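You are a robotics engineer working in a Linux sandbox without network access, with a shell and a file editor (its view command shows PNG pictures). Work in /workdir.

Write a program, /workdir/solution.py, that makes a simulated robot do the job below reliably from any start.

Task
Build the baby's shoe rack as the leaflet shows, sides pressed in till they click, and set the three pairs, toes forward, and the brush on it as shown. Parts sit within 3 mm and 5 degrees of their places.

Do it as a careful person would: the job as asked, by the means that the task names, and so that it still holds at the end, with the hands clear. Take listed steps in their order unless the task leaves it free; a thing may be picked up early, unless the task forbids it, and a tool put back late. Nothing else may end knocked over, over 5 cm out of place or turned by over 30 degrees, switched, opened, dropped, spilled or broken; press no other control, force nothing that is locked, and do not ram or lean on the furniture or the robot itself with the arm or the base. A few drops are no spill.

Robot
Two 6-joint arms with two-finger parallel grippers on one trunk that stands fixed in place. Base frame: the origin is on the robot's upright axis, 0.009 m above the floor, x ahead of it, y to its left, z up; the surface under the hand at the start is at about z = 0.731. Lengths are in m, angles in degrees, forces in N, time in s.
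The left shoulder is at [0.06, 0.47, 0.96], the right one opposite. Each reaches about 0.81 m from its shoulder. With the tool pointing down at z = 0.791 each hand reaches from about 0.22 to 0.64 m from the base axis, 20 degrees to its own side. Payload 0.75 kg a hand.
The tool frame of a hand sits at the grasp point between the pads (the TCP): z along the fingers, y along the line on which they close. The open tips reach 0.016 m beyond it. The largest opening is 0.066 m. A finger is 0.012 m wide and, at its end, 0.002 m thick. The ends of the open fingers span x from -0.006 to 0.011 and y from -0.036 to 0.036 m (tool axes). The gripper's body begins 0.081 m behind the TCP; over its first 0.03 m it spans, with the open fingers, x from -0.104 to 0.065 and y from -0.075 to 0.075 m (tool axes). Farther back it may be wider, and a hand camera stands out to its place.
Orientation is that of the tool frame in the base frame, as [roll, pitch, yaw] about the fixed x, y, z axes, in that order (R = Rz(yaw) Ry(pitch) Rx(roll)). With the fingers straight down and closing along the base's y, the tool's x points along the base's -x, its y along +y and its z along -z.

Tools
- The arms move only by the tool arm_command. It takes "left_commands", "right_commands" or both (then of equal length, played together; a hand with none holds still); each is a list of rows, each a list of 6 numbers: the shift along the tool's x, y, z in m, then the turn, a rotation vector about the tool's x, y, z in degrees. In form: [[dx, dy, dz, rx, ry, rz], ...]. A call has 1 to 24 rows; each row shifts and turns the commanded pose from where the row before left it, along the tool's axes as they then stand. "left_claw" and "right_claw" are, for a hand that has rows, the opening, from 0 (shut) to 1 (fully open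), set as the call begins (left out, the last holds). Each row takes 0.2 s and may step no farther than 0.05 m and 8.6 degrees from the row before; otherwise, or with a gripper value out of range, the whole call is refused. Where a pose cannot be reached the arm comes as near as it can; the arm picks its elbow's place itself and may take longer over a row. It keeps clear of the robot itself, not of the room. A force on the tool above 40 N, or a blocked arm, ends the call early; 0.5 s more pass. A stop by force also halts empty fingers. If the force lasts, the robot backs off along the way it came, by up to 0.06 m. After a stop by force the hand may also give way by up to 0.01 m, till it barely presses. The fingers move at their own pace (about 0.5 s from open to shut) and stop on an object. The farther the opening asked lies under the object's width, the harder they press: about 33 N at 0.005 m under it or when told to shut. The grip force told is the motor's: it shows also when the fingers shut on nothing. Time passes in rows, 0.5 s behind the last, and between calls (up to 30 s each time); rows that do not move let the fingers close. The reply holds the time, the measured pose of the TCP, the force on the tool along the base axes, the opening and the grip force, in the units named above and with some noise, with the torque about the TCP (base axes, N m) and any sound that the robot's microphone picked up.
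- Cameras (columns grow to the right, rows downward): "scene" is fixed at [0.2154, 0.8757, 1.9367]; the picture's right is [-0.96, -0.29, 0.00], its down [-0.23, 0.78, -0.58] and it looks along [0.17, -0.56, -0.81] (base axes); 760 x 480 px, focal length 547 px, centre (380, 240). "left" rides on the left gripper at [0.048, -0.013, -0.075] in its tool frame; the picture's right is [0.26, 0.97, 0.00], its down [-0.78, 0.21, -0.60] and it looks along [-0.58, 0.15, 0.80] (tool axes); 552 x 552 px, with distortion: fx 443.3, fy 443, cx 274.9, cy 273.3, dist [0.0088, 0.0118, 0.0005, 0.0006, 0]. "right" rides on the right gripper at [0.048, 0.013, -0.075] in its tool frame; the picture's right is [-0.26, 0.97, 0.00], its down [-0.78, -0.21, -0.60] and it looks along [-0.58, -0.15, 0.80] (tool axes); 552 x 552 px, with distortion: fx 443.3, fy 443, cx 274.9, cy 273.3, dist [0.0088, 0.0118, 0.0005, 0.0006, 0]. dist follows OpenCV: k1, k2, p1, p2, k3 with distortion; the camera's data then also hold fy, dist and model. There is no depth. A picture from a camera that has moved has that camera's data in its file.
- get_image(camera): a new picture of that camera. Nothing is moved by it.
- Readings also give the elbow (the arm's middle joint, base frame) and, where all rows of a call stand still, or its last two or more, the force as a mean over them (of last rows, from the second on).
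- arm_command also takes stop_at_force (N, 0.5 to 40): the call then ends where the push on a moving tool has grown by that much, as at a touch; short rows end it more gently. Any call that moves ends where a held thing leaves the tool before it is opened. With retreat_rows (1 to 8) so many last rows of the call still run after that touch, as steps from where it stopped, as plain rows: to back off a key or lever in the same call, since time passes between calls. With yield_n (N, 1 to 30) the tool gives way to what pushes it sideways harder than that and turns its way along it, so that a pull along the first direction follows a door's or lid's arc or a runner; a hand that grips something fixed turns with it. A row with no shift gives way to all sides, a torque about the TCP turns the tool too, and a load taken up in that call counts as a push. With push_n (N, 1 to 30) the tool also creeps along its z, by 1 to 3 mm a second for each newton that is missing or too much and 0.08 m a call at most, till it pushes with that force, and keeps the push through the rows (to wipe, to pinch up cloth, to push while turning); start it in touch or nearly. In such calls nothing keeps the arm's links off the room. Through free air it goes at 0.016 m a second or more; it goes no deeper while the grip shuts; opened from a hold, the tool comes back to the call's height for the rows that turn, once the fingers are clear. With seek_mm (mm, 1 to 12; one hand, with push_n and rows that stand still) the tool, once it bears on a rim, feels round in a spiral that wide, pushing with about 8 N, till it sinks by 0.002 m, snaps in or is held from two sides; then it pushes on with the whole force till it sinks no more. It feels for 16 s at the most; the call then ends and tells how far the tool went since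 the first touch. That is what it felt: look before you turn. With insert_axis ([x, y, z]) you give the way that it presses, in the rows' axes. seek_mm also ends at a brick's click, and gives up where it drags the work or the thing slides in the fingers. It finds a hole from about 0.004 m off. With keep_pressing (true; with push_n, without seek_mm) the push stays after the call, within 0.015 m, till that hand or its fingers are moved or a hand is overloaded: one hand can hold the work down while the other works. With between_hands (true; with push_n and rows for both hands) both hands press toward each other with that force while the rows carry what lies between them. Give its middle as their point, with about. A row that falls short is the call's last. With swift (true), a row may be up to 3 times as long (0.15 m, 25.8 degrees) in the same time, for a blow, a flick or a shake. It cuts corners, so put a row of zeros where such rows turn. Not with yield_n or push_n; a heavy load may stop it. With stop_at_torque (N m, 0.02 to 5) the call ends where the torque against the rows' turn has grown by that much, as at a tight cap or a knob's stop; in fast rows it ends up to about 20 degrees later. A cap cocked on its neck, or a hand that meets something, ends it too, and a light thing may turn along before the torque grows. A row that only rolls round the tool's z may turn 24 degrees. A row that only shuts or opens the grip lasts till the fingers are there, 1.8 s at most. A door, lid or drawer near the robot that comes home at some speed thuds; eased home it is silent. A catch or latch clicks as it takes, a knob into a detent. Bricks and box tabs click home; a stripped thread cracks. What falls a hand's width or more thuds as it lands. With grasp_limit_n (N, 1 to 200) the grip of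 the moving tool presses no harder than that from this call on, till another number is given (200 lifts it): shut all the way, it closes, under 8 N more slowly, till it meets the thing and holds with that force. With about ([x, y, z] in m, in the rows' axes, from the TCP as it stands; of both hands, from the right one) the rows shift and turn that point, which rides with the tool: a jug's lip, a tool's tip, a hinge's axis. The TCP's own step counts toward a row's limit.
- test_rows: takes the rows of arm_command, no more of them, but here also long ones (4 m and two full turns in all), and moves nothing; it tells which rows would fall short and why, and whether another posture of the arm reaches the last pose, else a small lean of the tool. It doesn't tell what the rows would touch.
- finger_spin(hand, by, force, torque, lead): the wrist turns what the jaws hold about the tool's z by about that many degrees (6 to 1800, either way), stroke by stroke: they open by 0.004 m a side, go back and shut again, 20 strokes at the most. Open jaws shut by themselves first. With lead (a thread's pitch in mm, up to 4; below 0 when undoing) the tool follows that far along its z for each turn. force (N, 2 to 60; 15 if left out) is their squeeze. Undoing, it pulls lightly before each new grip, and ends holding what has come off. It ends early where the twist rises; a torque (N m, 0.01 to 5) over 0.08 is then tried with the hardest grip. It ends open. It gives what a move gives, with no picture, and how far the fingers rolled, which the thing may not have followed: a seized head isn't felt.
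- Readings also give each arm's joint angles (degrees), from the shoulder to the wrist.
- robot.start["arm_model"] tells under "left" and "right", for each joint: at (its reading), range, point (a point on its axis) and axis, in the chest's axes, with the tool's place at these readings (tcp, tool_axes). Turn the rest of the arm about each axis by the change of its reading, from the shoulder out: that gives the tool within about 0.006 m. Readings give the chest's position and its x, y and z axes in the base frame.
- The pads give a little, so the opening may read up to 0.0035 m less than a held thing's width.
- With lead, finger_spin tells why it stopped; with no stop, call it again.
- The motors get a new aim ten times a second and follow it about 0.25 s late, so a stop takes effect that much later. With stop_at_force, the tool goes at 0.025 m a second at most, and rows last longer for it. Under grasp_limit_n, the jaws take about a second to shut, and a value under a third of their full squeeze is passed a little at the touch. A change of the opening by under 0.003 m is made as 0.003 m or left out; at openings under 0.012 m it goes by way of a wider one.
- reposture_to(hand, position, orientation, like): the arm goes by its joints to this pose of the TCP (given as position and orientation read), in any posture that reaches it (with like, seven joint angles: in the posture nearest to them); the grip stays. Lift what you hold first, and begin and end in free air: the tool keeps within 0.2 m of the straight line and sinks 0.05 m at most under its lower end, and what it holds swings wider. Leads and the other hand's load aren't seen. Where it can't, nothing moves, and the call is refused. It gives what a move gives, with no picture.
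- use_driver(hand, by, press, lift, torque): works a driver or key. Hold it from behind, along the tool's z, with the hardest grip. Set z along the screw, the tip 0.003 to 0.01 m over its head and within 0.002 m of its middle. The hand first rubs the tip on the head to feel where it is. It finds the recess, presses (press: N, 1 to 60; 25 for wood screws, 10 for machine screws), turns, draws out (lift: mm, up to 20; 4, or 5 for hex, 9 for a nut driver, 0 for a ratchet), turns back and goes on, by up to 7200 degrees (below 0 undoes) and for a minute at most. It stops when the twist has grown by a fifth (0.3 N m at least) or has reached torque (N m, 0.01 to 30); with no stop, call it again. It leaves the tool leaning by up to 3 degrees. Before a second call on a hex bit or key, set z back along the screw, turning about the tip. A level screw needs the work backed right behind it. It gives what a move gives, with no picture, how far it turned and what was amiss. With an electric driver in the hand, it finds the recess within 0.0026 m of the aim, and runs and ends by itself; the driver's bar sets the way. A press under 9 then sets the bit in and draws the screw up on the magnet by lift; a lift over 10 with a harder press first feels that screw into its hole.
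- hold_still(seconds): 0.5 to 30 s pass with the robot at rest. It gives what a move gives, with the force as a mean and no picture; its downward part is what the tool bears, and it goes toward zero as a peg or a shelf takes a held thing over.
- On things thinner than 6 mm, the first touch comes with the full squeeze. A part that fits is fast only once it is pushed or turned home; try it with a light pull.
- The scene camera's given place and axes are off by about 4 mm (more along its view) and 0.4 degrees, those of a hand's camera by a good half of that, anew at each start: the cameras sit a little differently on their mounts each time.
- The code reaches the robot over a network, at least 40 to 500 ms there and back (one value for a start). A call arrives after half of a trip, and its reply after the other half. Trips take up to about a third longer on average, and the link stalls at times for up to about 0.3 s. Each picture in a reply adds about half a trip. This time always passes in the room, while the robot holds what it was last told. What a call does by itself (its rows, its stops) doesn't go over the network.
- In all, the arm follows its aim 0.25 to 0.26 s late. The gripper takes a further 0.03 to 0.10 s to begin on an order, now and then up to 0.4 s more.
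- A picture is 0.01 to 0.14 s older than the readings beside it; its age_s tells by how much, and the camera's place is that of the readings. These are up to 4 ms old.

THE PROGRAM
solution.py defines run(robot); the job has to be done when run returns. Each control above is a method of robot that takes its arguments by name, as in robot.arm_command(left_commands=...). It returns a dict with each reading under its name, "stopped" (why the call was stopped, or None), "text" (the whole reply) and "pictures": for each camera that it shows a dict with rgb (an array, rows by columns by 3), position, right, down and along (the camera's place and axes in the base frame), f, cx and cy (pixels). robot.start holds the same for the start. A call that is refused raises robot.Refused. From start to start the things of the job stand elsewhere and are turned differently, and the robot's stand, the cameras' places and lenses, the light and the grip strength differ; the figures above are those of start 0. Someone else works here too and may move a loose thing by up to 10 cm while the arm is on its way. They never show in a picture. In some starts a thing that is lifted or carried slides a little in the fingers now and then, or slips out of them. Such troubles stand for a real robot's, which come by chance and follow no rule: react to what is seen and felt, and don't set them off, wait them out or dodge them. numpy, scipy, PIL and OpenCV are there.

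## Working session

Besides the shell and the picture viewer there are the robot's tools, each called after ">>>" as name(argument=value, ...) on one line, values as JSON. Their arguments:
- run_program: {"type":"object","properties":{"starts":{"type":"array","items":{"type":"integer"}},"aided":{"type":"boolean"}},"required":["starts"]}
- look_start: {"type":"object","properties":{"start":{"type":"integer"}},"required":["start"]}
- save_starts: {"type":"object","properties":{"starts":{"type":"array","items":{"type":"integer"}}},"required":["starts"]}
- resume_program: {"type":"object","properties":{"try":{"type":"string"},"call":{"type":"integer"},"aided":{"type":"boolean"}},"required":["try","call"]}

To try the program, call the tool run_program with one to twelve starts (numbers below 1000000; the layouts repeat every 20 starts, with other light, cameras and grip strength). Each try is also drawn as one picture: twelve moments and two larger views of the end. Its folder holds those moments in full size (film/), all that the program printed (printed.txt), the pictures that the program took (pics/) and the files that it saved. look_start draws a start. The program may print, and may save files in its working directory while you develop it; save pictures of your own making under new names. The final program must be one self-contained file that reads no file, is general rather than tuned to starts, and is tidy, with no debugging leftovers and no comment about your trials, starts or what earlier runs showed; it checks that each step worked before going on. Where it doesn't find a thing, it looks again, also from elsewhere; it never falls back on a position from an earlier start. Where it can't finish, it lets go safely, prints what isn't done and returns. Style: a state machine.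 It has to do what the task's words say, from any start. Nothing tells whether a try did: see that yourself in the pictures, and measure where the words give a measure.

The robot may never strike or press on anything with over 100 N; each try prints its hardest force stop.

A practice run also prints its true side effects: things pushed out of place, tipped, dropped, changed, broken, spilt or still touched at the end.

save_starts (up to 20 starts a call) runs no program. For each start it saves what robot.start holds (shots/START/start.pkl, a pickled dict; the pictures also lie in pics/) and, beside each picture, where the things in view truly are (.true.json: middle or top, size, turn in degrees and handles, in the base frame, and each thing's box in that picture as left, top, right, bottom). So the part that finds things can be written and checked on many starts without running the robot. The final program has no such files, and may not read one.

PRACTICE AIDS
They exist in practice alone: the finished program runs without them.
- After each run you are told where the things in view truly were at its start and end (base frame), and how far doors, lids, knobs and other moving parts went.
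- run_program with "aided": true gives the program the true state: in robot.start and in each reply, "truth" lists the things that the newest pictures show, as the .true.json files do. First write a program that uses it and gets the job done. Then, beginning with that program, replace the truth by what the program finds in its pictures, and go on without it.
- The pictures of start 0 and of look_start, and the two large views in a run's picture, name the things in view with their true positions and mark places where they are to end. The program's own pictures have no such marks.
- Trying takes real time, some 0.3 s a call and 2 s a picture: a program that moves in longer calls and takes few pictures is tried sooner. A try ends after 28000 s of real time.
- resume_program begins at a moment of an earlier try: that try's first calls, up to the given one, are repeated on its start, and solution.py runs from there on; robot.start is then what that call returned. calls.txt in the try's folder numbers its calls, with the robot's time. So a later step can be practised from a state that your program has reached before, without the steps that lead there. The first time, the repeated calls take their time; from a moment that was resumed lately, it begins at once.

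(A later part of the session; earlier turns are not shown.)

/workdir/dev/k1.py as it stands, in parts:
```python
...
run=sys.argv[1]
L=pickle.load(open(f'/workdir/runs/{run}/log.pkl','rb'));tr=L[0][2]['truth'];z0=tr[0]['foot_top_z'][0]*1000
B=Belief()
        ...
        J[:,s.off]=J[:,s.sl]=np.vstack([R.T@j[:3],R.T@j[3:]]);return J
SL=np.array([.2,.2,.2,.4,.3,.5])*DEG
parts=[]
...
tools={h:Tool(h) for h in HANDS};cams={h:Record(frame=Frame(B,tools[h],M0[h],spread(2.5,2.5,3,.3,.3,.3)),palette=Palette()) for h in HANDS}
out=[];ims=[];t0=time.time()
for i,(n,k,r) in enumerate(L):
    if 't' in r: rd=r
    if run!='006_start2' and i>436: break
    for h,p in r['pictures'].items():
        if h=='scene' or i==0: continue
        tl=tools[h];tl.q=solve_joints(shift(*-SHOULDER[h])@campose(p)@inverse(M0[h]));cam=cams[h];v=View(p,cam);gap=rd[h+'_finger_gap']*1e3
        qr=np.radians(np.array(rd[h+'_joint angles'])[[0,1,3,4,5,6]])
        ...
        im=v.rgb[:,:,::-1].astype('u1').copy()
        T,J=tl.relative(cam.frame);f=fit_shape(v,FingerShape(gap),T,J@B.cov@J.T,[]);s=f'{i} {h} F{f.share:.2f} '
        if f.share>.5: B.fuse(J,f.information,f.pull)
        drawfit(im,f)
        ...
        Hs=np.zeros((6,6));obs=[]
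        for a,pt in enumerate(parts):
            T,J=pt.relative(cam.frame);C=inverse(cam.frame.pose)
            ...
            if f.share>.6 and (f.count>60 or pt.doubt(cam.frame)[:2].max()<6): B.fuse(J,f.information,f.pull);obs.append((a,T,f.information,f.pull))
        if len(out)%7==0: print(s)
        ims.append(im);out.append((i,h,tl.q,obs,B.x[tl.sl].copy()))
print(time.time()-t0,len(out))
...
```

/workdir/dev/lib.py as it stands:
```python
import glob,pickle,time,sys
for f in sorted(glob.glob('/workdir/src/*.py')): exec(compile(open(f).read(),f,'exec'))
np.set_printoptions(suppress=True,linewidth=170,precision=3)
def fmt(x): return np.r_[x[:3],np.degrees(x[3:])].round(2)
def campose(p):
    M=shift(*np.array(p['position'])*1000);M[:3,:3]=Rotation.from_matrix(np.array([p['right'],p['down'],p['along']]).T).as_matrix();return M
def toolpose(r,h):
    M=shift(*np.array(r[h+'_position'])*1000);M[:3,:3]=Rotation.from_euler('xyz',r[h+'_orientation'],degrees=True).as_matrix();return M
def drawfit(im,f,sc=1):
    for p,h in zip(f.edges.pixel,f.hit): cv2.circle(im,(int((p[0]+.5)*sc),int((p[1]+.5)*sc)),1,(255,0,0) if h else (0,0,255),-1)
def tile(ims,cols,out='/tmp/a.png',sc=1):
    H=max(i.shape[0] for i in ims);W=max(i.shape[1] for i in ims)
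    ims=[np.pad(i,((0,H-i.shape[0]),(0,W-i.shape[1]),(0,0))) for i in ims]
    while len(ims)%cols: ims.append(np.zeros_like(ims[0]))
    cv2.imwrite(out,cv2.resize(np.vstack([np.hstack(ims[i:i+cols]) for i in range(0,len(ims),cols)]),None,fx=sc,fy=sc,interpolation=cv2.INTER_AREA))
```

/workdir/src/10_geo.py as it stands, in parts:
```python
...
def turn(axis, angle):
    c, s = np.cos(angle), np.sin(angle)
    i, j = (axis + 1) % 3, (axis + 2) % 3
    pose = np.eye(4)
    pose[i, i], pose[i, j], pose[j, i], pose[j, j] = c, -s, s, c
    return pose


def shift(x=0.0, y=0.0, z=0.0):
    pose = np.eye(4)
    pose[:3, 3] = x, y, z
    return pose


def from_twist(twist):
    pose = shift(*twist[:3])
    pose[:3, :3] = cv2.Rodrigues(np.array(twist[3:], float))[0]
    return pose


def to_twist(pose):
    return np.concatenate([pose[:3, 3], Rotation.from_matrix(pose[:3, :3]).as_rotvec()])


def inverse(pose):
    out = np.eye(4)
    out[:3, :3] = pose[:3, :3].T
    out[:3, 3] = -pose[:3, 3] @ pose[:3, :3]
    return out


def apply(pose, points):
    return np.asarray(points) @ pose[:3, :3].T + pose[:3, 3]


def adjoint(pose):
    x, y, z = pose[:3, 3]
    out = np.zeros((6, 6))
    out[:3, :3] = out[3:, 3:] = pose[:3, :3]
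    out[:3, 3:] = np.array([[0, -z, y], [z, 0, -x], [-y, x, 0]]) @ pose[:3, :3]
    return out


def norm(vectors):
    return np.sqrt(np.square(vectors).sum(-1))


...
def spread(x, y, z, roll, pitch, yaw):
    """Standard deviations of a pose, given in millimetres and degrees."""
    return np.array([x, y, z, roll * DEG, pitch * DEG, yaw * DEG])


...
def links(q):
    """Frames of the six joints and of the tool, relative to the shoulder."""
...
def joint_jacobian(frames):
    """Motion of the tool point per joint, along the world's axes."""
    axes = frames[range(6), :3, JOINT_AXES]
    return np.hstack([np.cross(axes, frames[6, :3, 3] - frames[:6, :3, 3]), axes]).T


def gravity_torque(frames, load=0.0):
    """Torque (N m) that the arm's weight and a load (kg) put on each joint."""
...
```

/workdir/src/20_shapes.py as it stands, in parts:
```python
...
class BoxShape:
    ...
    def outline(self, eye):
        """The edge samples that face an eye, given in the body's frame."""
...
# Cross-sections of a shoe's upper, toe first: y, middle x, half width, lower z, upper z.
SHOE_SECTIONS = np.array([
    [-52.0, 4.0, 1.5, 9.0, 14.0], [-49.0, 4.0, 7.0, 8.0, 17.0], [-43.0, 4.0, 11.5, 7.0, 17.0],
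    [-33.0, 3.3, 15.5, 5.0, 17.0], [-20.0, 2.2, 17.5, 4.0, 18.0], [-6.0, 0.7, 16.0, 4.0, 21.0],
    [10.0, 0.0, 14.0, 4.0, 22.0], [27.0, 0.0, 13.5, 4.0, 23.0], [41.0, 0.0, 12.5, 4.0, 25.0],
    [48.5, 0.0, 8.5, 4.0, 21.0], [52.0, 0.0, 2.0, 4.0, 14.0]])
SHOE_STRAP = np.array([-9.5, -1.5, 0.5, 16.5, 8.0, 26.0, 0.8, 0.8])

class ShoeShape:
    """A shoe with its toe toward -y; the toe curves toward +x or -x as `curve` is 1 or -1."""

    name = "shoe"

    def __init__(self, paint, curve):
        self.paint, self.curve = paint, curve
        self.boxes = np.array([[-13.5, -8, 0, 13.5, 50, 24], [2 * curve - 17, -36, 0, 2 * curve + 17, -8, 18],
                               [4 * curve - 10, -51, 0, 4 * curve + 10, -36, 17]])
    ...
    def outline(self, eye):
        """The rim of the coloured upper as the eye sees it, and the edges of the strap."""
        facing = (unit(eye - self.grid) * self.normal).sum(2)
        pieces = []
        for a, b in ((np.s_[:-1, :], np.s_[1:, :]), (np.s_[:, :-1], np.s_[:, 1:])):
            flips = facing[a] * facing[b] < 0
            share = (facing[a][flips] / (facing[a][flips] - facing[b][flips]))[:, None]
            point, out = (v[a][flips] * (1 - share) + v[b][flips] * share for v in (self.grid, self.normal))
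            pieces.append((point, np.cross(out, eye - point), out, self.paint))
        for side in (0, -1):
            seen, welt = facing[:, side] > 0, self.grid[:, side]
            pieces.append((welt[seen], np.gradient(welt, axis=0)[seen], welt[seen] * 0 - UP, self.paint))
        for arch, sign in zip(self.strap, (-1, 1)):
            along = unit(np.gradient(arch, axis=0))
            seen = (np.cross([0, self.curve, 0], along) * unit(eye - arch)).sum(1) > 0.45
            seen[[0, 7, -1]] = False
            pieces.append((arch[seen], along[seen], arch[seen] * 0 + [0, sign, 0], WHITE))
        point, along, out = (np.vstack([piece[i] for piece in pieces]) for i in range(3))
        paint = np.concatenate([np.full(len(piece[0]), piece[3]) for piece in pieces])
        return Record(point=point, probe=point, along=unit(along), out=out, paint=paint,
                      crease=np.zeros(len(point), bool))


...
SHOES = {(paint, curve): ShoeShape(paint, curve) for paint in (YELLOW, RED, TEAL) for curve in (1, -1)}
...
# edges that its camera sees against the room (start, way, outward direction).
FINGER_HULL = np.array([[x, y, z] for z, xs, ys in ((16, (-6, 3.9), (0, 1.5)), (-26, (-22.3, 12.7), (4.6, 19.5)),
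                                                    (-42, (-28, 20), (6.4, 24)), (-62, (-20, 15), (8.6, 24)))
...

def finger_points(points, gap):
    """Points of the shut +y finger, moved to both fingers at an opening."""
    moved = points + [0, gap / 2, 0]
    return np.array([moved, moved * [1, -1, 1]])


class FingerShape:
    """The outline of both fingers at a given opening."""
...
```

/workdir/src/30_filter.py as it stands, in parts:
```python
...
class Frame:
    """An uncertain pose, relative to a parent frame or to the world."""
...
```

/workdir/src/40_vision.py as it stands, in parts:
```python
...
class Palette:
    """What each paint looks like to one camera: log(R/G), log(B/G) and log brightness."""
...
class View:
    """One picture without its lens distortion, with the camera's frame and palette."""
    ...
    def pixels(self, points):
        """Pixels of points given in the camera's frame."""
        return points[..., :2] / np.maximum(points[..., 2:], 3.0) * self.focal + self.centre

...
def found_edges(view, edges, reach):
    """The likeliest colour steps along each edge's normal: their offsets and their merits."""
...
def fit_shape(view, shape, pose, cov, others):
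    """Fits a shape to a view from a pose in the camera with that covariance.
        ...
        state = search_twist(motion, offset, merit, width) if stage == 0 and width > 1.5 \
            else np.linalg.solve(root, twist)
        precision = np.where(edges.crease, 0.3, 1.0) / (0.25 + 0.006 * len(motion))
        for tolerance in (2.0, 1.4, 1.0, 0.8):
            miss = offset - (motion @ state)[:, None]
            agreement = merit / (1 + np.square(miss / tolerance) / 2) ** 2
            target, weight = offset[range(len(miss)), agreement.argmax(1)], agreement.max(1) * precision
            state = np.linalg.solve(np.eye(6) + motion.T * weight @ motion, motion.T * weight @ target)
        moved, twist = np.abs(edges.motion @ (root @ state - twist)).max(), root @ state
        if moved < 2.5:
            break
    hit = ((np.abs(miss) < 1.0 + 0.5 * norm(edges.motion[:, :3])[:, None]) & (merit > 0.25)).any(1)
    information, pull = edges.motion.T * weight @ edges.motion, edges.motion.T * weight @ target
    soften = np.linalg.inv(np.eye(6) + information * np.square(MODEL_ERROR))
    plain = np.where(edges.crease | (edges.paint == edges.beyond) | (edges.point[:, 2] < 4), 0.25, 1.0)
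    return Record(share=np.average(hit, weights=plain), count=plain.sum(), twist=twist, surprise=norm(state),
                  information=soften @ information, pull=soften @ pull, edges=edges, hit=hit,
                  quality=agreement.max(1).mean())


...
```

View /tmp/a.png

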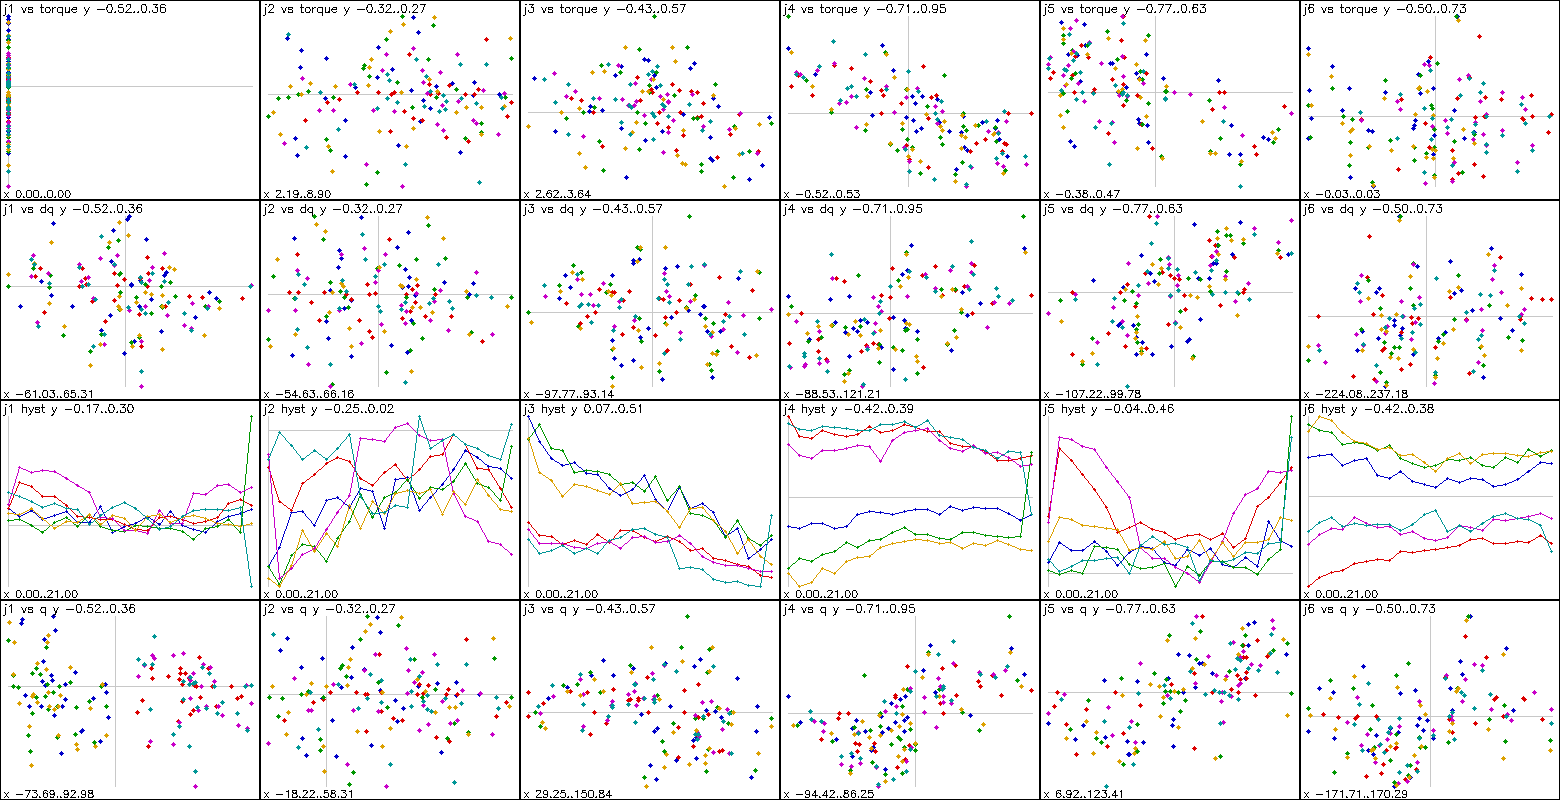

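```bash
cd /workdir/dev; cat > k3.py <<'E'
from lib import *
def terms(q,F,names):
    j=joint_jacobian(F);R=F[6,:3,:3];j=np.vstack([R.T@j[:3],R.T@j[3:]]);t=gravity_torque(F);o=[]
    for n in names:
        if n=='off': o.append(j*4*DEG)
        if n=='base': o.append(adjoint(inverse(F[6]))*spread(5,5,5,1,1,1))
        if n=='sin': o+=[j*np.sin(q)*DEG,j*np.cos(q)*DEG]
        if n=='sin2': o+=[j*np.sin(2*q)*DEG,j*np.cos(2*q)*DEG]
        if n=='scale': o.append(j*q*DEG)
        if n=='comp': o.append(j*t*np.array([1,.2,.3,2,2,10])*DEG)
        if n=='sign': o.append(j*np.tanh(t/[1,1,1,.03,.03,.005])*DEG)
        if n=='link': o+=[adjoint(inverse(F[6])@F[k])*spread(2,2,2,.5,.5,.5) for k in range(5)]
        if n=='len': o+=[adjoint(inverse(F[6])@F[k])[:,:3]*2 for k in range(5)]
    return np.hstack(o)
def fit(run,h,names,verbose=0):
    out,poses,cal,z0=pickle.load(open(f'k_{run}.pkl','rb'));o=[x for x in out if x[1]==h][:27];off,base,mount=cal[h];A=[];b=[]
    base=shift(*SHOULDER[h]-[0,0,z0])
    for i,_,q,obs,sl in o:
        F=links(q+off);C=base@F[6]@mount;Jc=np.hstack([adjoint(inverse(mount))@terms(q,F,names),np.diag(spread(5,5,5,1,1,1))])
        for a,T,H,g in obs:
            Tn=inverse(C)@poses[a];d=to_twist(inverse(T)@Tn);Jp=np.zeros((6,3*len(poses)));Jp[[0,1,5],[3*a,3*a+1,3*a+2]]=1,1,.01
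            D=spread(1,1,1,.5,.5,.5);w,U=np.linalg.eigh((H+H.T)/2*D*D[:,None]);k=w>.3;W=(U[:,k]*np.sqrt(w[k])).T/D
            A.append(W@np.hstack([-adjoint(inverse(Tn))@Jc,Jp]));b.append(U[:,k].T@(g*D)/np.sqrt(w[k])-W@d)
    A=np.vstack(A);b=np.concatenate(b);w=np.ones(len(b))
    for it in range(8):
        x=np.linalg.solve(A.T*w@A+np.eye(A.shape[1]),A.T*w@b);r=b-A@x;w=1/(1+r*r/9)
    if verbose: print(run,h,np.degrees(off)+4*x[:6],'\n',x[6:Jc.shape[1]-6].reshape(-1,6).round(2),fmt(to_twist(mount@from_twist(x[Jc.shape[1]-6:Jc.shape[1]]*spread(5,5,5,1,1,1)))))
    return np.abs(r).mean()
RS=[(r,h) for r in('006_start2','006_start7','006_start12') for h in HANDS]
if len(sys.argv)>1:
    for r,h in RS: print(fit(r,h,sys.argv[1:],1))
else:
  for names in ('off','off base','off comp','off sign','off comp sign','off scale','off sin','off sin comp','off sin sin2','off base link','off base len','off base comp','off base sin','off base comp link','off base comp sign link sin sin2'):
    print(names.ljust(36),np.array([fit(r,h,names.split()) for r,h in RS]))
E
python3 k3.py
```

```text
off                                  [1.01  0.966 0.832 0.952 0.824 0.916]
off base                             [0.829 0.901 0.687 0.7   0.641 0.75 ]
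off comp                             [0.846 0.924 0.789 0.869 0.806 0.882]
off sign                             [0.964 0.927 0.827 0.941 0.817 0.904]
off comp sign                        [0.83  0.923 0.784 0.848 0.803 0.88 ]
off scale                            [0.852 0.932 0.82  0.853 0.807 0.799]
off sin                              [0.786 0.864 0.791 0.791 0.754 0.787]
off sin comp                         [0.757 0.834 0.758 0.775 0.746 0.756]
off sin sin2                         [0.743 0.819 0.75  0.764 0.72  0.725]
off base link                        [0.677 0.719 0.642 0.635 0.562 0.676]
off base len                         [0.698 0.82  0.659 0.672 0.599 0.695]
off base comp                        [0.789 0.872 0.676 0.697 0.626 0.732]
off base sin                         [0.735 0.811 0.651 0.668 0.597 0.718]
off base comp link                   [0.658 0.671 0.637 0.63  0.559 0.669]
off base comp sign link sin sin2     [0.574 0.651 0.609 0.527 0.524 0.579]
```

```bash
cd /workdir/dev; python3 k3.py off base comp link | cut -c1-130
```

```text
006_start2 left [ 1.067 -0.07   0.389 -3.494 -0.156  2.129] 
 [[ 0.23  0.4  -0.04 -0.24 -0.18  0.  ]
 [ 0.    0.02 -0.25 -0.04  0.02 -0.07]
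 [ 0.11 -0.09 -0.01 -0.08  0.03  0.  ]
 [-0.13 -0.09 -0.77  0.02  0.03  0.1 ]
 [-0.27 -0.09 -0.21  0.01  0.   -0.04]
 [-0.27 -0.01  0.06  0.01 -0.02  0.1 ]
 [-0.03 -0.01 -0.    0.   -0.02 -0.01]] [ 47.74 -14.82 -76.59 -31.25 -23.86  72.22]
0.6580438726854712
006_start2 right [ 0.876 -0.548  0.287 -1.763 -0.21  -3.869] 
 [[-0.19  0.53 -0.39 -0.28  0.37  0.03]
 [ 0.    0.03 -0.37 -0.07  0.04 -0.22]
 [-0.3  -0.21 -0.16 -0.42  0.02  0.01]
 [ 0.01 -0.21  0.01  0.32  0.02 -0.12]
 [-0.16 -0.21  0.42 -0.01  0.01 -0.19]
 [-0.16  0.12  0.25 -0.01 -0.02  0.09]
 [-0.02  0.12  0.19  0.01 -0.02 -0.22]] [ 46.21  13.42 -77.14 -25.75 -33.27 101.16]
0.6714941743359734
006_start7 left [-0.368 -0.442  0.331  0.995 -1.464 -1.193] 
 [[-0.79 -0.1  -0.14  0.03  0.31 -0.01]
 [ 0.   -0.01 -0.11  0.   -0.03  0.07]
 [ 0.49  0.08 -0.05  0.09  0.03 -0.  ]
 [-0.02  0.08 -0.25 -0.03  0.03  0.03]
 [-0.29  0.08  0.25  0.02 -0.   -0.09]
 [-0.29  0.02 -0.12  0.02 -0.02  0.07]
 [-0.03  0.02 -0.08 -0.01 -0.02 -0.08]] [ 46.86 -13.12 -76.33 -30.97 -23.88  72.03]
0.6374442192665475
006_start7 right [-0.686 -0.034  0.529  1.688 -0.634 -1.978] 
 [[ 0.01 -0.1   0.08 -0.04 -0.28  0.02]
 [ 0.   -0.03 -0.02 -0.01 -0.03  0.02]
 [ 0.18  0.15  0.03  0.15  0.02  0.01]
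 [-0.05  0.15 -0.39 -0.01  0.02  0.  ]
 [-0.24  0.15  0.02 -0.   -0.01  0.08]
 [-0.24 -0.1  -0.23 -0.   -0.02 -0.04]
 [-0.03 -0.1   0.12  0.01 -0.02  0.03]] [ 46.34  14.06 -74.96 -25.45 -33.78 101.14]
0.6298341546204209
006_start12 left [ 0.477 -0.19   0.053 -1.566  0.523 -2.294] 
 [[ 0.4   0.06 -0.14 -0.14  0.25 -0.01]
 [ 0.    0.   -0.12 -0.01  0.01  0.03]
 [ 0.18  0.03 -0.06  0.1   0.02 -0.  ]
 [-0.02  0.03 -0.2  -0.09  0.02  0.15]
 [-0.28  0.03  0.11  0.01 -0.   -0.03]
 [-0.28  0.01  0.06  0.01 -0.01  0.06]
 [-0.03  0.01 -0.13 -0.   -0.01 -0.03]] [ 45.07 -10.62 -76.33 -31.45 -23.88  72.06]
0.5586585148505477
006_start12 right [-0.278 -0.189  0.306  1.193 -1.806 -1.453] 
 [[-0.94 -0.04  0.04 -0.24  0.15  0.04]
 [ 0.   -0.1  -0.15 -0.03 -0.01  0.02]
 [ 0.16  0.14  0.02  0.16  0.01  0.02]
 [-0.09  0.14 -0.51  0.07  0.01 -0.07]
 [-0.4   0.14  0.38  0.   -0.   -0.29]
 [-0.4  -0.27 -0.17  0.   -0.02  0.16]
 [-0.09 -0.27  0.07  0.02 -0.02  0.09]] [ 45.71  14.06 -71.58 -25.55 -33.68 101.11]
0.6692748514890149
```

```bash
cd /workdir/dev; python3 k3.py off base | cut -c1-150; sed -i 's/quality=agreement.max(1).mean())/quality=agreement.max(1).mean(), miss=target - motion @ state, found=edges.pixel + edges.normal * (target - edges.motion @ before)[:, None])/; s/        moved, twist = np.abs/        before = twist\n        moved, twist = np.abs/' ../src/40_vision.py
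cat > f3.py <<'E'
from lib import *
from scipy.optimize import least_squares
D=[];MS=[]
for run in ('006_start2','006_start7','006_start12'):
    L=pickle.load(open(f'/workdir/runs/{run}/log.pkl','rb'));cal=pickle.load(open(f'k_{run}.pkl','rb'))[2]
    for h in HANDS:
        M=cal[h][2];n=0
        for i,(nm,k,r) in enumerate(L):
            if 't' in r: rd=r
            if h in r['pictures']:
                gap=rd[h+'_finger_gap']*1e3;n+=gap>60
                if gap<25 or (gap>60 and n%12): continue
                v=View(r['pictures'][h],Record(frame=Record(pose=0),palette=Palette()))
                f=fit_shape(v,FingerShape(gap),inverse(M),np.diag(spread(1,1,1,.5,.5,.5)**2),[]);e=f.edges
                allp=FingerShape(gap).outline(0).point;idx=norm(e.point[:,None]-allp).argmin(1)
                D.append((len(MS),66 if gap>65 else gap,idx[f.hit],f.found[f.hit],e.normal[f.hit],v.focal,v.centre))
        MS.append(M)
def edges(x): return np.array([[[x[0],x[1],x[2]],[-6-x[0],x[3]-x[1],16-x[2]],[0,0,1]],[[x[4],x[5],16],[x[6],x[7],-35],[0,1,1]],[[x[8],x[9],16],[x[10],x[11],-35],[-1,0,0]]])
x0=np.r_[3.82,.1,16,0,3.85,1.45,7.28,15,-6,0,-13.5,4.2,np.zeros(36)]
import lib
def f(x):
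    lib.FINGER_EDGES=edges(x);r=[(x[12:].reshape(6,6)/spread(3,3,3,.2,.2,.2)).ravel(),(x[:12]-x0[:12])/2]
    for m,gap,idx,U,N,fo,c in D:
        P=apply(inverse(MS[m]@from_twist(x[12+6*m:18+6*m])),FingerShape(gap).outline(0).point[idx]);r.append(((P[:,:2]/P[:,2:]*fo+c-U)*N).sum(1))
    return np.concatenate(r)
r=least_squares(f,x0,loss='soft_l1',f_scale=.3);print(np.abs(f(x0)).mean(),np.abs(r.fun).mean());print(edges(r.x))
for m in range(6): print(fmt(to_twist(MS[m]@from_twist(r.x[12+6*m:18+6*m]))))
E
python3 f3.py
```

```text
006_start2 left [ 1.074  0.236  0.091 -3.512 -0.206  2.079] 
 [[-0.09  0.58  0.08 -0.29 -0.27  0.01]] [ 47.65 -14.88 -75.85 -31.25 -23.87  72.22]
0.829226972956525
006_start2 right [ 0.64  -0.085 -0.175 -1.981 -0.347 -4.017] 
 [[-0.34  0.3   0.12 -0.1   0.22  0.01]] [ 45.86  13.15 -76.68 -25.7  -33.23 101.17]
0.9010729755534527
006_start7 left [-0.348 -0.37   0.17   1.045 -1.462 -1.204] 
 [[-0.84 -0.05  0.05  0.02  0.33 -0.  ]] [ 46.87 -13.13 -75.86 -30.98 -23.87  72.03]
0.6871415202300126
006_start7 right [-0.548  0.043  0.51   1.764 -0.656 -1.909] 
 [[-0.04 -0.25  0.16  0.03 -0.33  0.03]] [ 46.09  13.9  -74.12 -25.47 -33.76 101.15]
0.699720776075549
006_start12 left [ 0.559 -0.092 -0.07  -1.526  0.517 -2.319] 
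 [[ 0.26  0.15  0.05 -0.17  0.22 -0.  ]] [ 45.1  -10.71 -75.98 -31.47 -23.87  72.07]
0.6410561953150539
006_start12 right [-0.369 -0.233  0.26   1.215 -1.855 -1.512] 
 [[-0.97 -0.2   0.37 -0.16  0.15  0.03]] [ 45.69  13.7  -70.71 -25.6  -33.65 101.13]
0.7502603353025175
0.4274574521821759 0.14934244215451117
[[[  4.127   0.037  16.444]
  [-10.127  -0.183  -0.444]
  [  0.      0.      1.   ]]

 [[  3.792   1.975  16.   ]
  [  7.307  15.342 -35.   ]
  [  0.      1.      1.   ]]

 [[ -6.127  -0.119  16.   ]
  [-12.497   3.604 -35.   ]
  [ -1.      0.      0.   ]]]
[ 43.82 -15.17 -75.47 -31.68 -24.16  72.24]
[ 42.19  13.22 -76.19 -26.03 -33.56 100.77]
[ 43.15 -12.97 -75.21 -31.37 -24.26  72.14]
[ 42.33  13.98 -73.85 -25.83 -34.07 100.7 ]
[ 41.48 -10.84 -75.39 -31.86 -24.23  72.1 ]
[ 41.92  13.65 -69.97 -26.02 -34.01 100.62]
```

```bash
cd /workdir/dev; cat >> f3.py <<'E'
K=np.array([[47.65,-14.88,-75.85,-31.25,-23.87,72.22],[45.86,13.15,-76.68,-25.7,-33.23,101.17],[46.87,-13.13,-75.86,-30.98,-23.87,72.03],[46.09,13.9,-74.12,-25.47,-33.76,101.15],[45.1,-10.71,-75.98,-31.47,-23.87,72.07],[45.69,13.7,-70.71,-25.6,-33.65,101.13]])*spread(1,1,1,1,1,1)
G=np.array([to_twist(from_twist(K[m])@inverse(MS[m]@from_twist(r.x[12+6*m:18+6*m]))) for m in range(6)]);print(G/spread(1,1,1,1,1,1));G=from_twist(G.mean(0)*[1,0,1,0,1,0])
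E=edges(r.x);print(apply(G,E[:,0]),E[:,1]@G[:3,:3].T)
E
python3 f3.py | tail -12
```

```text
[ 41.92  13.65 -69.97 -26.02 -34.01 100.62]
[[ 4.441  0.109  0.006  0.178  0.447 -0.075]
 [ 4.293 -0.081 -0.153 -0.156  0.415  0.304]
 [ 4.392 -0.183 -0.261  0.124  0.48  -0.193]
 [ 4.392 -0.154  0.078 -0.151  0.419  0.361]
 [ 4.261  0.057 -0.234  0.117  0.471 -0.11 ]
 [ 4.469 -0.05  -0.346 -0.159  0.492  0.402]]
[[ 8.632  0.037 16.26 ]
 [ 8.293  1.975 15.818]
 [-1.625 -0.119 15.896]] [[-10.13   -0.183  -0.364]
 [  7.03   15.342 -35.057]
 [-12.774   3.604 -34.9  ]]
```

```bash
cd /workdir/dev; python3 - <<'E'
import re
p='/workdir/src/20_shapes.py';s=open(p).read()
a=s.index('FINGER_HULL =');b=s.index('def finger_points')
s=s[:a]+'''FINGER_HULL = np.array([[x, y, z] for z, xs, ys in ((16, (-1.6, 8.5), (0, 1.9)), (-26, (-17, 16.8), (4.3, 20.2)),
                                                    (-42, (-23, 24), (6, 24)), (-62, (-18, 19), (8, 24)))
                        for x in xs for y in ys])
FINGER_EDGES = np.array([[[8.63, 0.04, 16.26], [-10.13, -0.18, -0.36], [0, 0, 1]],
                         [[8.29, 1.98, 15.82], [7.03, 15.34, -35.06], [0, 1, 1]],
                         [[-1.63, -0.12, 15.9], [-12.77, 3.6, -34.9], [-1, 0, 0]]])
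FINGERTIP = np.array([3.5, 0.0, 16.0])


'''+s[b:]
open(p,'w').write(s)
s=open('k1.py').read()
s=s.replace("SL=np.array([.2,.2,.2,.4,.3,.5])*DEG","SL=np.array([.03,.03,.03,.06,.06,.06])*DEG")
s=s.replace("out=[];ims","fing={h:Frame(B,tools[h],np.eye(4),spread(.15,.15,.2,.3,.3,.3)) for h in HANDS};VS=[]\nout=[];ims").replace("T,J=tl.relative","T,J=fing[h].relative").replace("if f.share>.5: B","if f.share>.5 and gap>60: B")
s=s.replace("    if run!='006_start2' and i>436: break\n","").replace("        for a,pt in enumerate(parts):","        for a,pt in enumerate(parts if i<400 else []):")
s=s.replace("        ims.append(im);","        v.pose=cam.frame.pose;VS.append((i,h,p,v.pose,v.clear))\n        ims.append(im);").replace("len(out)%7==0","len(out)%20==0")
s+="\npickle.dump((VS,tr),open(f'v_{run}.pkl','wb'))\n"
open('k1.py','w').write(s)
E
for r in 7 12 2; do python3 k1.py 006_start$r | cut -c1-170; done
cat > s2.py <<'E'
from lib import *
import lib
shoes=[]
for run in ('006_start2','006_start7','006_start12'):
    VS,tr=pickle.load(open(f'v_{run}.pkl','rb'));vs=[]
    for i,h,p,pose,clear in VS:
        if i>401: v=View(p,Record(frame=Record(pose=pose),palette=Palette()));v.clear=clear;vs.append(v)
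    sh=sorted([t for t in tr if t['name']=='pram shoe'],key=lambda t:np.linalg.norm(np.array(t['centre'][:2])-[0.4,-0.4]))
    for t in sh[:2]:
        c=np.array(t['centre'])*1e3;c[2]=15
        mine=[v for v in vs if norm(v.pixels(apply(inverse(v.pose),c))-275)<80];best=[]
        for key,S in SHOES.items():
            for fl in (0,180):
                P=shift(c[0],c[1])@turn(2,(t['yaw']+fl)*DEG)@shift(-2*key[1]);f=fit_shape(mine[0],S,inverse(mine[0].pose)@P,np.diag(spread(1,1,.1,.1,.1,2)**2),[])
                best.append((f.quality,key,fl,P@from_twist(f.twist)))
        best.sort(key=lambda b:-b[0]);print(run,len(mine),[(round(b[0],2),)+b[1:3] for b in best[:3]]);shoes.append([best[0][1],best[0][3],mine,shift(c[0],c[1])@turn(2,(t['yaw']+best[0][2])*DEG)])
x0=np.r_[SHOE_SECTIONS.ravel(),SHOE_STRAP];x=x0.copy();n=len(x);sig=np.r_[np.tile([.01,1.5,2,2,3],11),2,2,1,2,.1,3,.2,.2];sig[[0,5,45,50]]=1
def mk(x,key): lib.SHOE_SECTIONS=x[:55].reshape(11,5);lib.SHOE_STRAP=x[55:];return ShoeShape(*key)
def verts(S): return np.vstack([S.grid.reshape(-1,3),S.strap.reshape(-1,3)])
D2=[]
for c,w in((1,300),(3,30),(4,15),(2,3)):
  y=x0[:55:5]
  for i in range(1,10):
    r=np.zeros(n+18);a,b=1/(y[i]-y[i-1]),1/(y[i+1]-y[i]);r[[5*i-5+c,5*i+c,5*i+5+c]]=np.array([a,-a-b,b])*w*(.1 if c in(2,4) and i in(1,9) else 1);D2.append(r)
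D2=np.array(D2)
for it in range(14):
    H=np.diag(np.r_[1/sig**2,np.ones(18)*.1])+D2.T@D2;g=np.r_[(x0-x)/sig**2,np.zeros(18)]-D2.T@D2@np.r_[x,np.zeros(18)];q=[];ims=[]
    for j,(key,P,vs,P0) in enumerate(shoes):
        dV=np.array([verts(mk(x+1e-4*e,key)) for e in np.eye(n)]);S=mk(x,key);V=verts(S);dV=(dV-V)/1e-4
        sl=slice(n+3*j,n+3*j+3);W=np.array([30,30,30/DEG**2]);H[sl,sl]+=np.diag(W);g[sl]+=W*to_twist(inverse(P)@P0@shift(-2*key[1]))[[0,1,5]]
        for v in vs:
            f=fit_shape(v,S,inverse(v.pose)@P,np.zeros((6,6)),[]);e=f.edges;k=norm(e.point[:,None]-V).argmin(1)
            off,mer=found_edges(v,e,8 if it<5 else 4);b=(mer/(1+(off/(5 if it<5 else 2))**2)).argmax(1);r=off[range(len(b)),b];w=mer[range(len(b)),b]/(1+(r/(3 if it<7 else 1))**2)*.3
            J=np.zeros((len(r),n+18));J[:,:n]=np.einsum('pki,ki->kp',dV[:,k],e.motion[:,:3]);J[:,sl]=e.motion[:,[0,1,5]]
            H+=J.T*w@J;g+=J.T*w@r;q.append((f.share,np.median(abs(r))))
            im=cv2.resize(v.rgb[:,:,::-1].astype('u1'),None,fx=1.2,fy=1.2);drawfit(im,f,1.2);ims.append(im[140:520,140:520])
    d=np.linalg.solve(H,g);x+=d[:n]
    for j,s in enumerate(shoes): a=d[n+3*j:n+3*j+3];s[1]=s[1]@shift(a[0],a[1])@turn(2,a[2])
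print(np.mean(q,0));print(x[:55].reshape(11,5).round(1).tolist(),x[55:].round(2).tolist())
for s in shoes: print(s[0],fmt(to_twist(inverse(s[3])@s[1])))
tile([ims[j] for j in (1,2,3,4,5,6,7,10,12,15,21,23)],4)
E
python3 s2.py
```

```text
6 left F0.87 p0.98/59/0.4 
69 left F1.00 p0.99/101/0.6 s0.94/8/0.9 s0.72/18/0.4 s1.00/8/0.1 r1.00/14/0.8 
115 left F0.99 p0.98/46/0.7 s1.00/18/0.2 s1.00/32/0.3 r1.00/30/0.3 s1.00/26/0.4 s1.00/14/0.3 s0.93/22/0.1 r1.00/14/0.2 b0.91/58/0.2 
224 right F1.00 p0.95/78/1.2 b0.90/30/2.8 
285 right F1.00 p1.00/40/0.6 b0.95/48/1.1 
325 right F1.00 p0.98/41/0.9 b0.98/32/1.4 
439 right F1.00 
2.825382709503174 126
left [-0.328 -0.451  0.241  1.045 -1.443 -1.462] [-3.96  0.07 -1.48 -0.13  0.29 -0.02] [-0.17  1.54 -1.23  0.16 -0.1  -0.23] [0.007 0.01  0.006 0.017 0.022 0.017]
right [-0.483 -0.106  0.594  1.725 -0.664 -1.541] [ 0.62 -0.8   1.49 -0.07 -0.2  -0.03] [ 1.55 -0.88  0.16 -0.07 -0.19 -0.11] [0.007 0.007 0.004 0.015 0.016 0.012]
6 left F1.00 p0.99/68/1.0 s1.00/28/1.0 s0.99/34/1.1 r1.00/39/1.4 s1.00/33/0.9 s1.00/35/0.9 s0.99/56/1.4 r0.96/20/2.0 
66 left F1.00 p0.98/94/1.1 s0.98/13/0.3 s0.89/16/0.5 r1.00/19/0.5 
113 left F1.00 p1.00/40/0.4 s1.00/17/0.4 s1.00/26/0.4 r1.00/22/0.6 s1.00/13/0.3 s1.00/22/0.3 s1.00/57/0.3 r0.92/16/0.1 
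221 right F0.99 p0.92/86/2.0 s0.90/10/0.3 s0.94/27/1.0 b0.80/23/0.3 
285 right F1.00 p0.99/44/0.7 s0.92/29/1.0 b0.43/58/0.4 
325 right F0.99 p0.95/43/0.2 s0.93/28/0.1 b0.41/58/0.4 
439 right F1.00 
2.6347970962524414 126
left [ 0.499 -0.179 -0.027 -1.488  0.527 -2.562] [ 1.88  1.1  -0.23 -0.24  0.3   0.03] [ 1.6   3.57  0.17 -0.15  0.15 -0.1 ] [0.009 0.009 0.006 0.019 0.018 0.015]
right [-0.38  -0.226  0.256  1.202 -1.852 -1.158] [-4.97 -0.84  2.69 -0.15  0.21 -0.02] [ 1.51 -2.54  3.62 -0.06 -0.07 -0.09] [0.006 0.006 0.005 0.014 0.014 0.014]
6 left F1.00 p0.97/76/1.2 s1.00/11/1.1 s1.00/51/1.0 s0.99/34/1.0 r1.00/25/1.0 s1.00/28/1.1 s0.99/32/0.7 s1.00/33/0.8 r0.99/37/1.1 b0.93/58/0.9 
66 left F0.98 p1.00/44/1.9 s0.99/49/0.8 r1.00/28/0.9 s0.99/22/1.0 s0.93/22/0.5 s1.00/29/0.6 r0.98/35/0.4 
113 left F0.90 p1.00/47/0.6 s1.00/19/0.2 s1.00/22/0.4 r1.00/25/0.4 s1.00/13/0.6 s1.00/14/0.2 s1.00/22/0.2 r0.99/24/0.5 b0.93/59/0.5 
221 right F0.65 p1.00/50/1.0 b0.84/18/1.8 
281 right F0.91 p1.00/42/0.5 
323 right F0.99 p1.00/36/0.6 b0.97/32/1.1 
436 right F0.96 
2.770134925842285 127
left [ 0.936 -0.169  0.316 -3.509 -0.168  1.814] [ 0.72  2.99 -1.52 -0.25 -0.23  0.06] [-1.93  0.66 -2.01  0.    0.03 -0.07] [0.011 0.011 0.011 0.029 0.036 0.018]
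right [ 0.594 -0.314 -0.079 -1.952 -0.341 -3.732] [-1.02  1.73  0.5  -0.2   0.35  0.04] [ 1.07  0.79 -1.57  0.13  0.17  0.07] [0.008 0.004 0.004 0.01  0.013 0.016]
006_start2 9 [(np.float64(0.32), (6, -1), 180), (np.float64(0.3), (6, -1), 0), (np.float64(0.25), (6, 1), 180)]
006_start2 9 [(np.float64(0.34), (4, -1), 180), (np.float64(0.28), (4, -1), 0), (np.float64(0.24), (4, 1), 180)]
006_start7 9 [(np.float64(0.33), (6, -1), 180), (np.float64(0.27), (6, -1), 0), (np.float64(0.23), (6, 1), 180)]
006_start7 8 [(np.float64(0.33), (5, -1), 180), (np.float64(0.28), (5, -1), 0), (np.float64(0.25), (5, 1), 180)]
006_start12 9 [(np.float64(0.29), (6, 1), 180), (np.float64(0.27), (6, 1), 0), (np.float64(0.26), (6, -1), 180)]
006_start12 9 [(np.float64(0.31), (6, -1), 180), (np.float64(0.22), (6, 1), 180), (np.float64(0.22), (6, -1), 0)]
[0.822 0.824]
[[-47.2, 6.5, 7.8, 12.6, 22.2], [-43.1, 6.1, 11.2, 11.8, 18.4], [-43.0, 5.3, 12.1, 10.3, 17.3], [-33.0, 4.0, 15.4, 8.2, 16.4], [-20.0, 2.5, 17.3, 6.6, 17.8], [-6.0, 1.2, 15.1, 6.0, 21.4], [10.0, 0.2, 13.7, 6.4, 25.9], [27.0, -0.4, 13.8, 7.6, 27.8], [41.0, -0.7, 11.9, 9.2, 27.7], [47.5, -0.8, 9.3, 10.2, 26.7], [52.8, -0.8, 3.7, 10.6, 23.7]] [-9.35, -1.01, -0.14, 17.5, 8.0, 32.12, 0.23, 0.85]
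(6, -1) [ 1.36  0.01  0.02 -0.    0.   -0.15]
(4, -1) [ 2.13 -0.16  0.04 -0.02  0.    0.13]
(6, -1) [ 2.1   0.18  0.01 -0.   -0.    0.12]
(5, -1) [ 2.43  0.28  0.02 -0.   -0.   -0.09]
(6, 1) [-1.73  0.04  0.01 -0.   -0.   -0.04]
(6, -1) [ 2.19 -0.05  0.01  0.   -0.   -0.2 ]
```

View /tmp/a.png

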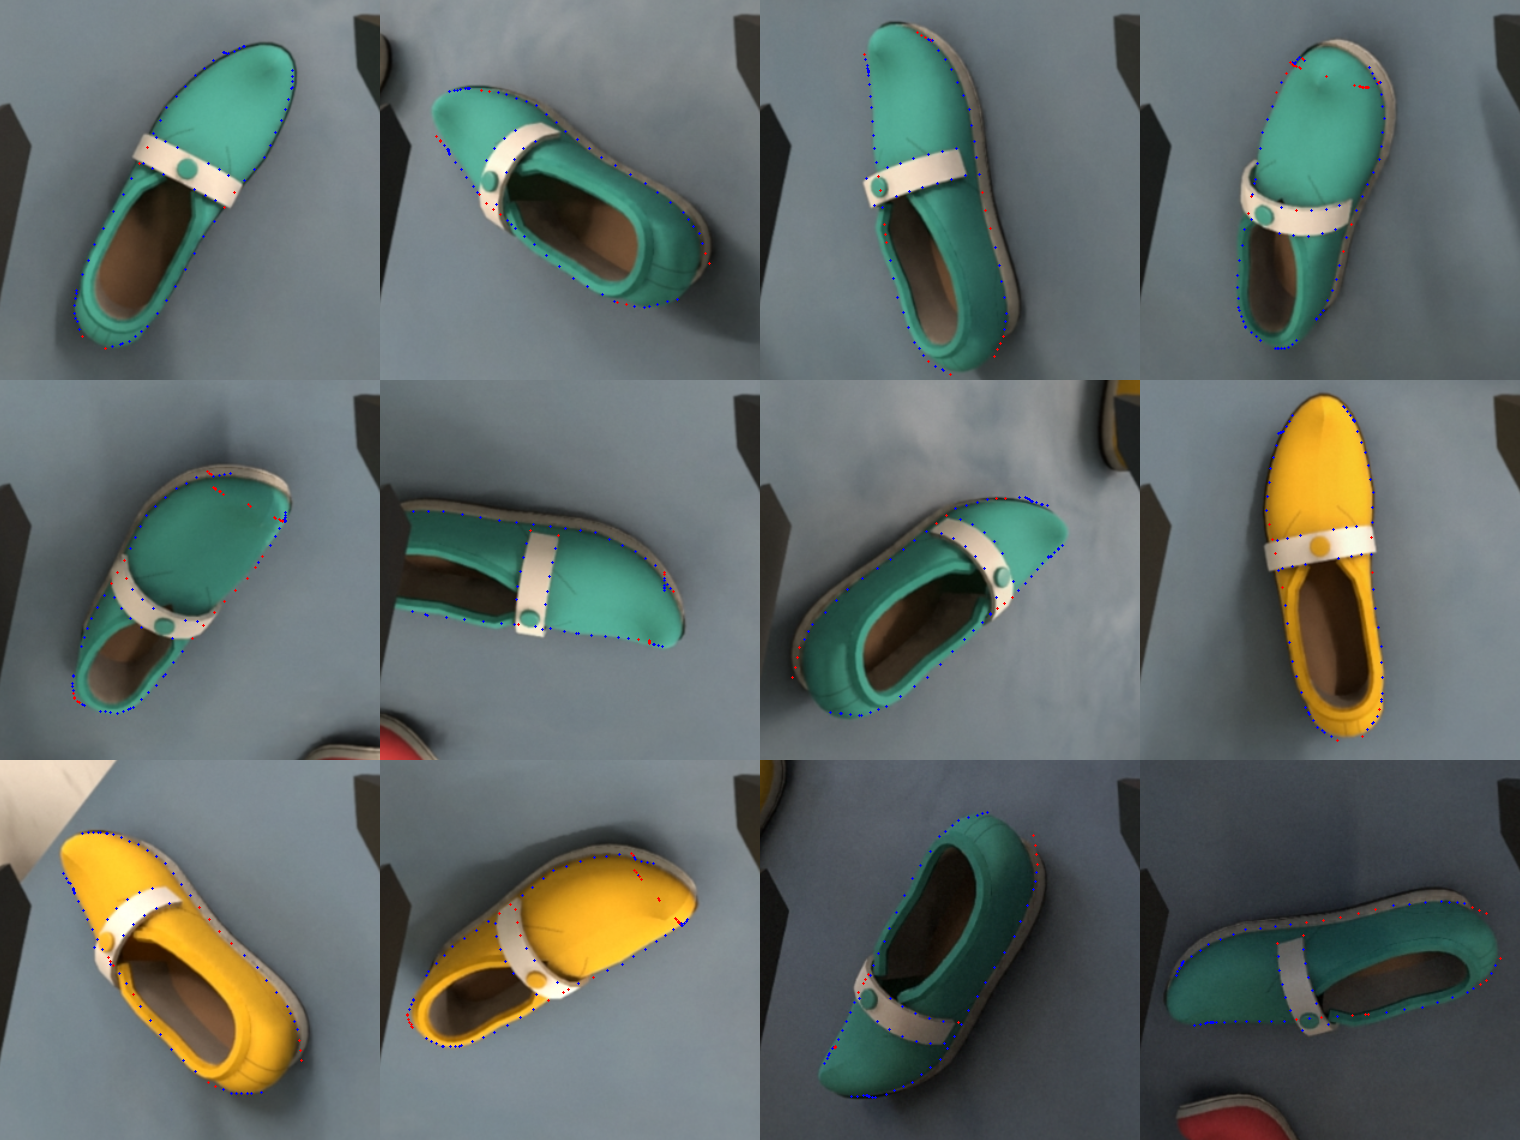

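```bash
cd /workdir/dev; python3 - <<'E'
p='/workdir/src/20_shapes.py';s=open(p).read()
a=s.index('SHOE_SECTIONS =');b=s.index('class ShoeShape')
s=s[:a]+'''SHOE_SECTIONS = np.array([[-51.8, 6.5, 1.5, 13.5, 16], [-49, 6.3, 6.8, 12.5, 23], [-43.0, 5.3, 11.5, 10.5, 21], [-33.0, 4.0, 15.4, 8.2, 19], [-20.0, 2.5, 17.3, 6.6, 20], [-6.0, 1.2, 15.1, 6.0, 23], [10.0, 0.2, 13.7, 6.4, 27], [27.0, -0.2, 13.8, 7.6, 29], [41.0, -0.3, 11.9, 8, 29], [48.5, -0.3, 8, 8, 26.7], [52, -0.3, 2, 8, 18]])
SHOE_STRAP = np.array([-9.35, -1.01, -0.14, 17.5, 8.0, 32.12, 0.5, 0.85])


'''+s[b:]
s=s.replace("welt[seen] * 0 - UP, self.paint))","self.normal[seen, side] - UP, self.paint))")
open(p,'w').write(s)
s=open('s2.py').read()
s=s.replace("sig[[0,5,45,50]]=1","sig[[0,50]]=.3;sig[[2,52]]=.1;sig[61]=.03").replace("tile([ims[j] for j in (1,2,3,4,5,6,7,10,12,15,21,23)],4)","""tile([ims[j] for j in (1,2,3,4,5,10,12,23)],4)
for key,P,vs,P0 in shoes:
    o=[]
    for v in vs:
        a=[fit_shape(v,mk(x,(key[0],c)),inverse(v.pose)@P@shift(2*(key[1]-c))@turn(2,(key[1]-c)*.06),np.diag(spread(3,3,.1,.1,.1,4)**2),[]).quality for c in (key[1],-key[1])];o.append('%.2f/%.2f'%tuple(a))
    print(*o)
""")
open('s2.py','w').write(s)
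E
python3 s2.py | tail -14
```

```text
[0.856 0.859]
[[-50.7, 6.8, 1.5, 15.4, 22.7], [-49.0, 6.4, 7.1, 14.4, 21.7], [-43.0, 5.6, 11.9, 12.3, 19.9], [-33.0, 4.2, 15.4, 9.4, 18.2], [-20.0, 2.6, 17.7, 7.3, 19.9], [-6.0, 1.2, 15.3, 6.6, 24.8], [10.0, 0.1, 14.3, 7.1, 30.0], [27.0, -0.6, 14.0, 8.4, 30.8], [41.0, -0.8, 12.5, 10.5, 29.4], [48.5, -0.9, 9.5, 11.9, 27.3], [52.1, -1.0, 2.0, 12.6, 24.1]] [-9.37, -1.04, -0.17, 17.64, 8.0, 32.18, 0.47, 0.88]
(6, -1) [ 1.32  0.05  0.04  0.01 -0.01 -0.2 ]
(4, -1) [ 2.15 -0.15  0.05  0.01 -0.    0.16]
(6, -1) [ 2.09  0.22  0.03 -0.   -0.    0.12]
(5, -1) [ 2.48  0.3   0.05  0.   -0.   -0.04]
(6, 1) [-1.75  0.07  0.04  0.01  0.01 -0.01]
(6, -1) [ 2.24 -0.03  0.04  0.   -0.   -0.18]
0.62/0.30 0.55/0.29 0.37/0.28 0.42/0.21 0.44/0.31 0.36/0.26 0.48/0.25 0.35/0.25 0.59/0.31
0.57/0.29 0.51/0.31 0.36/0.22 0.46/0.33 0.40/0.22 0.45/0.32 0.41/0.27 0.41/0.21 0.58/0.28
0.55/0.31 0.52/0.24 0.45/0.28 0.35/0.25 0.37/0.28 0.45/0.27 0.50/0.41 0.38/0.32 0.58/0.35
0.58/0.37 0.51/0.30 0.39/0.24 0.53/0.37 0.50/0.29 0.38/0.26 0.48/0.24 0.58/0.34
0.57/0.34 0.55/0.23 0.50/0.24 0.38/0.23 0.49/0.35 0.42/0.21 0.45/0.28 0.37/0.21 0.57/0.34
0.55/0.36 0.52/0.18 0.47/0.27 0.44/0.28 0.36/0.25 0.41/0.22 0.41/0.26 0.38/0.27 0.56/0.35
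```

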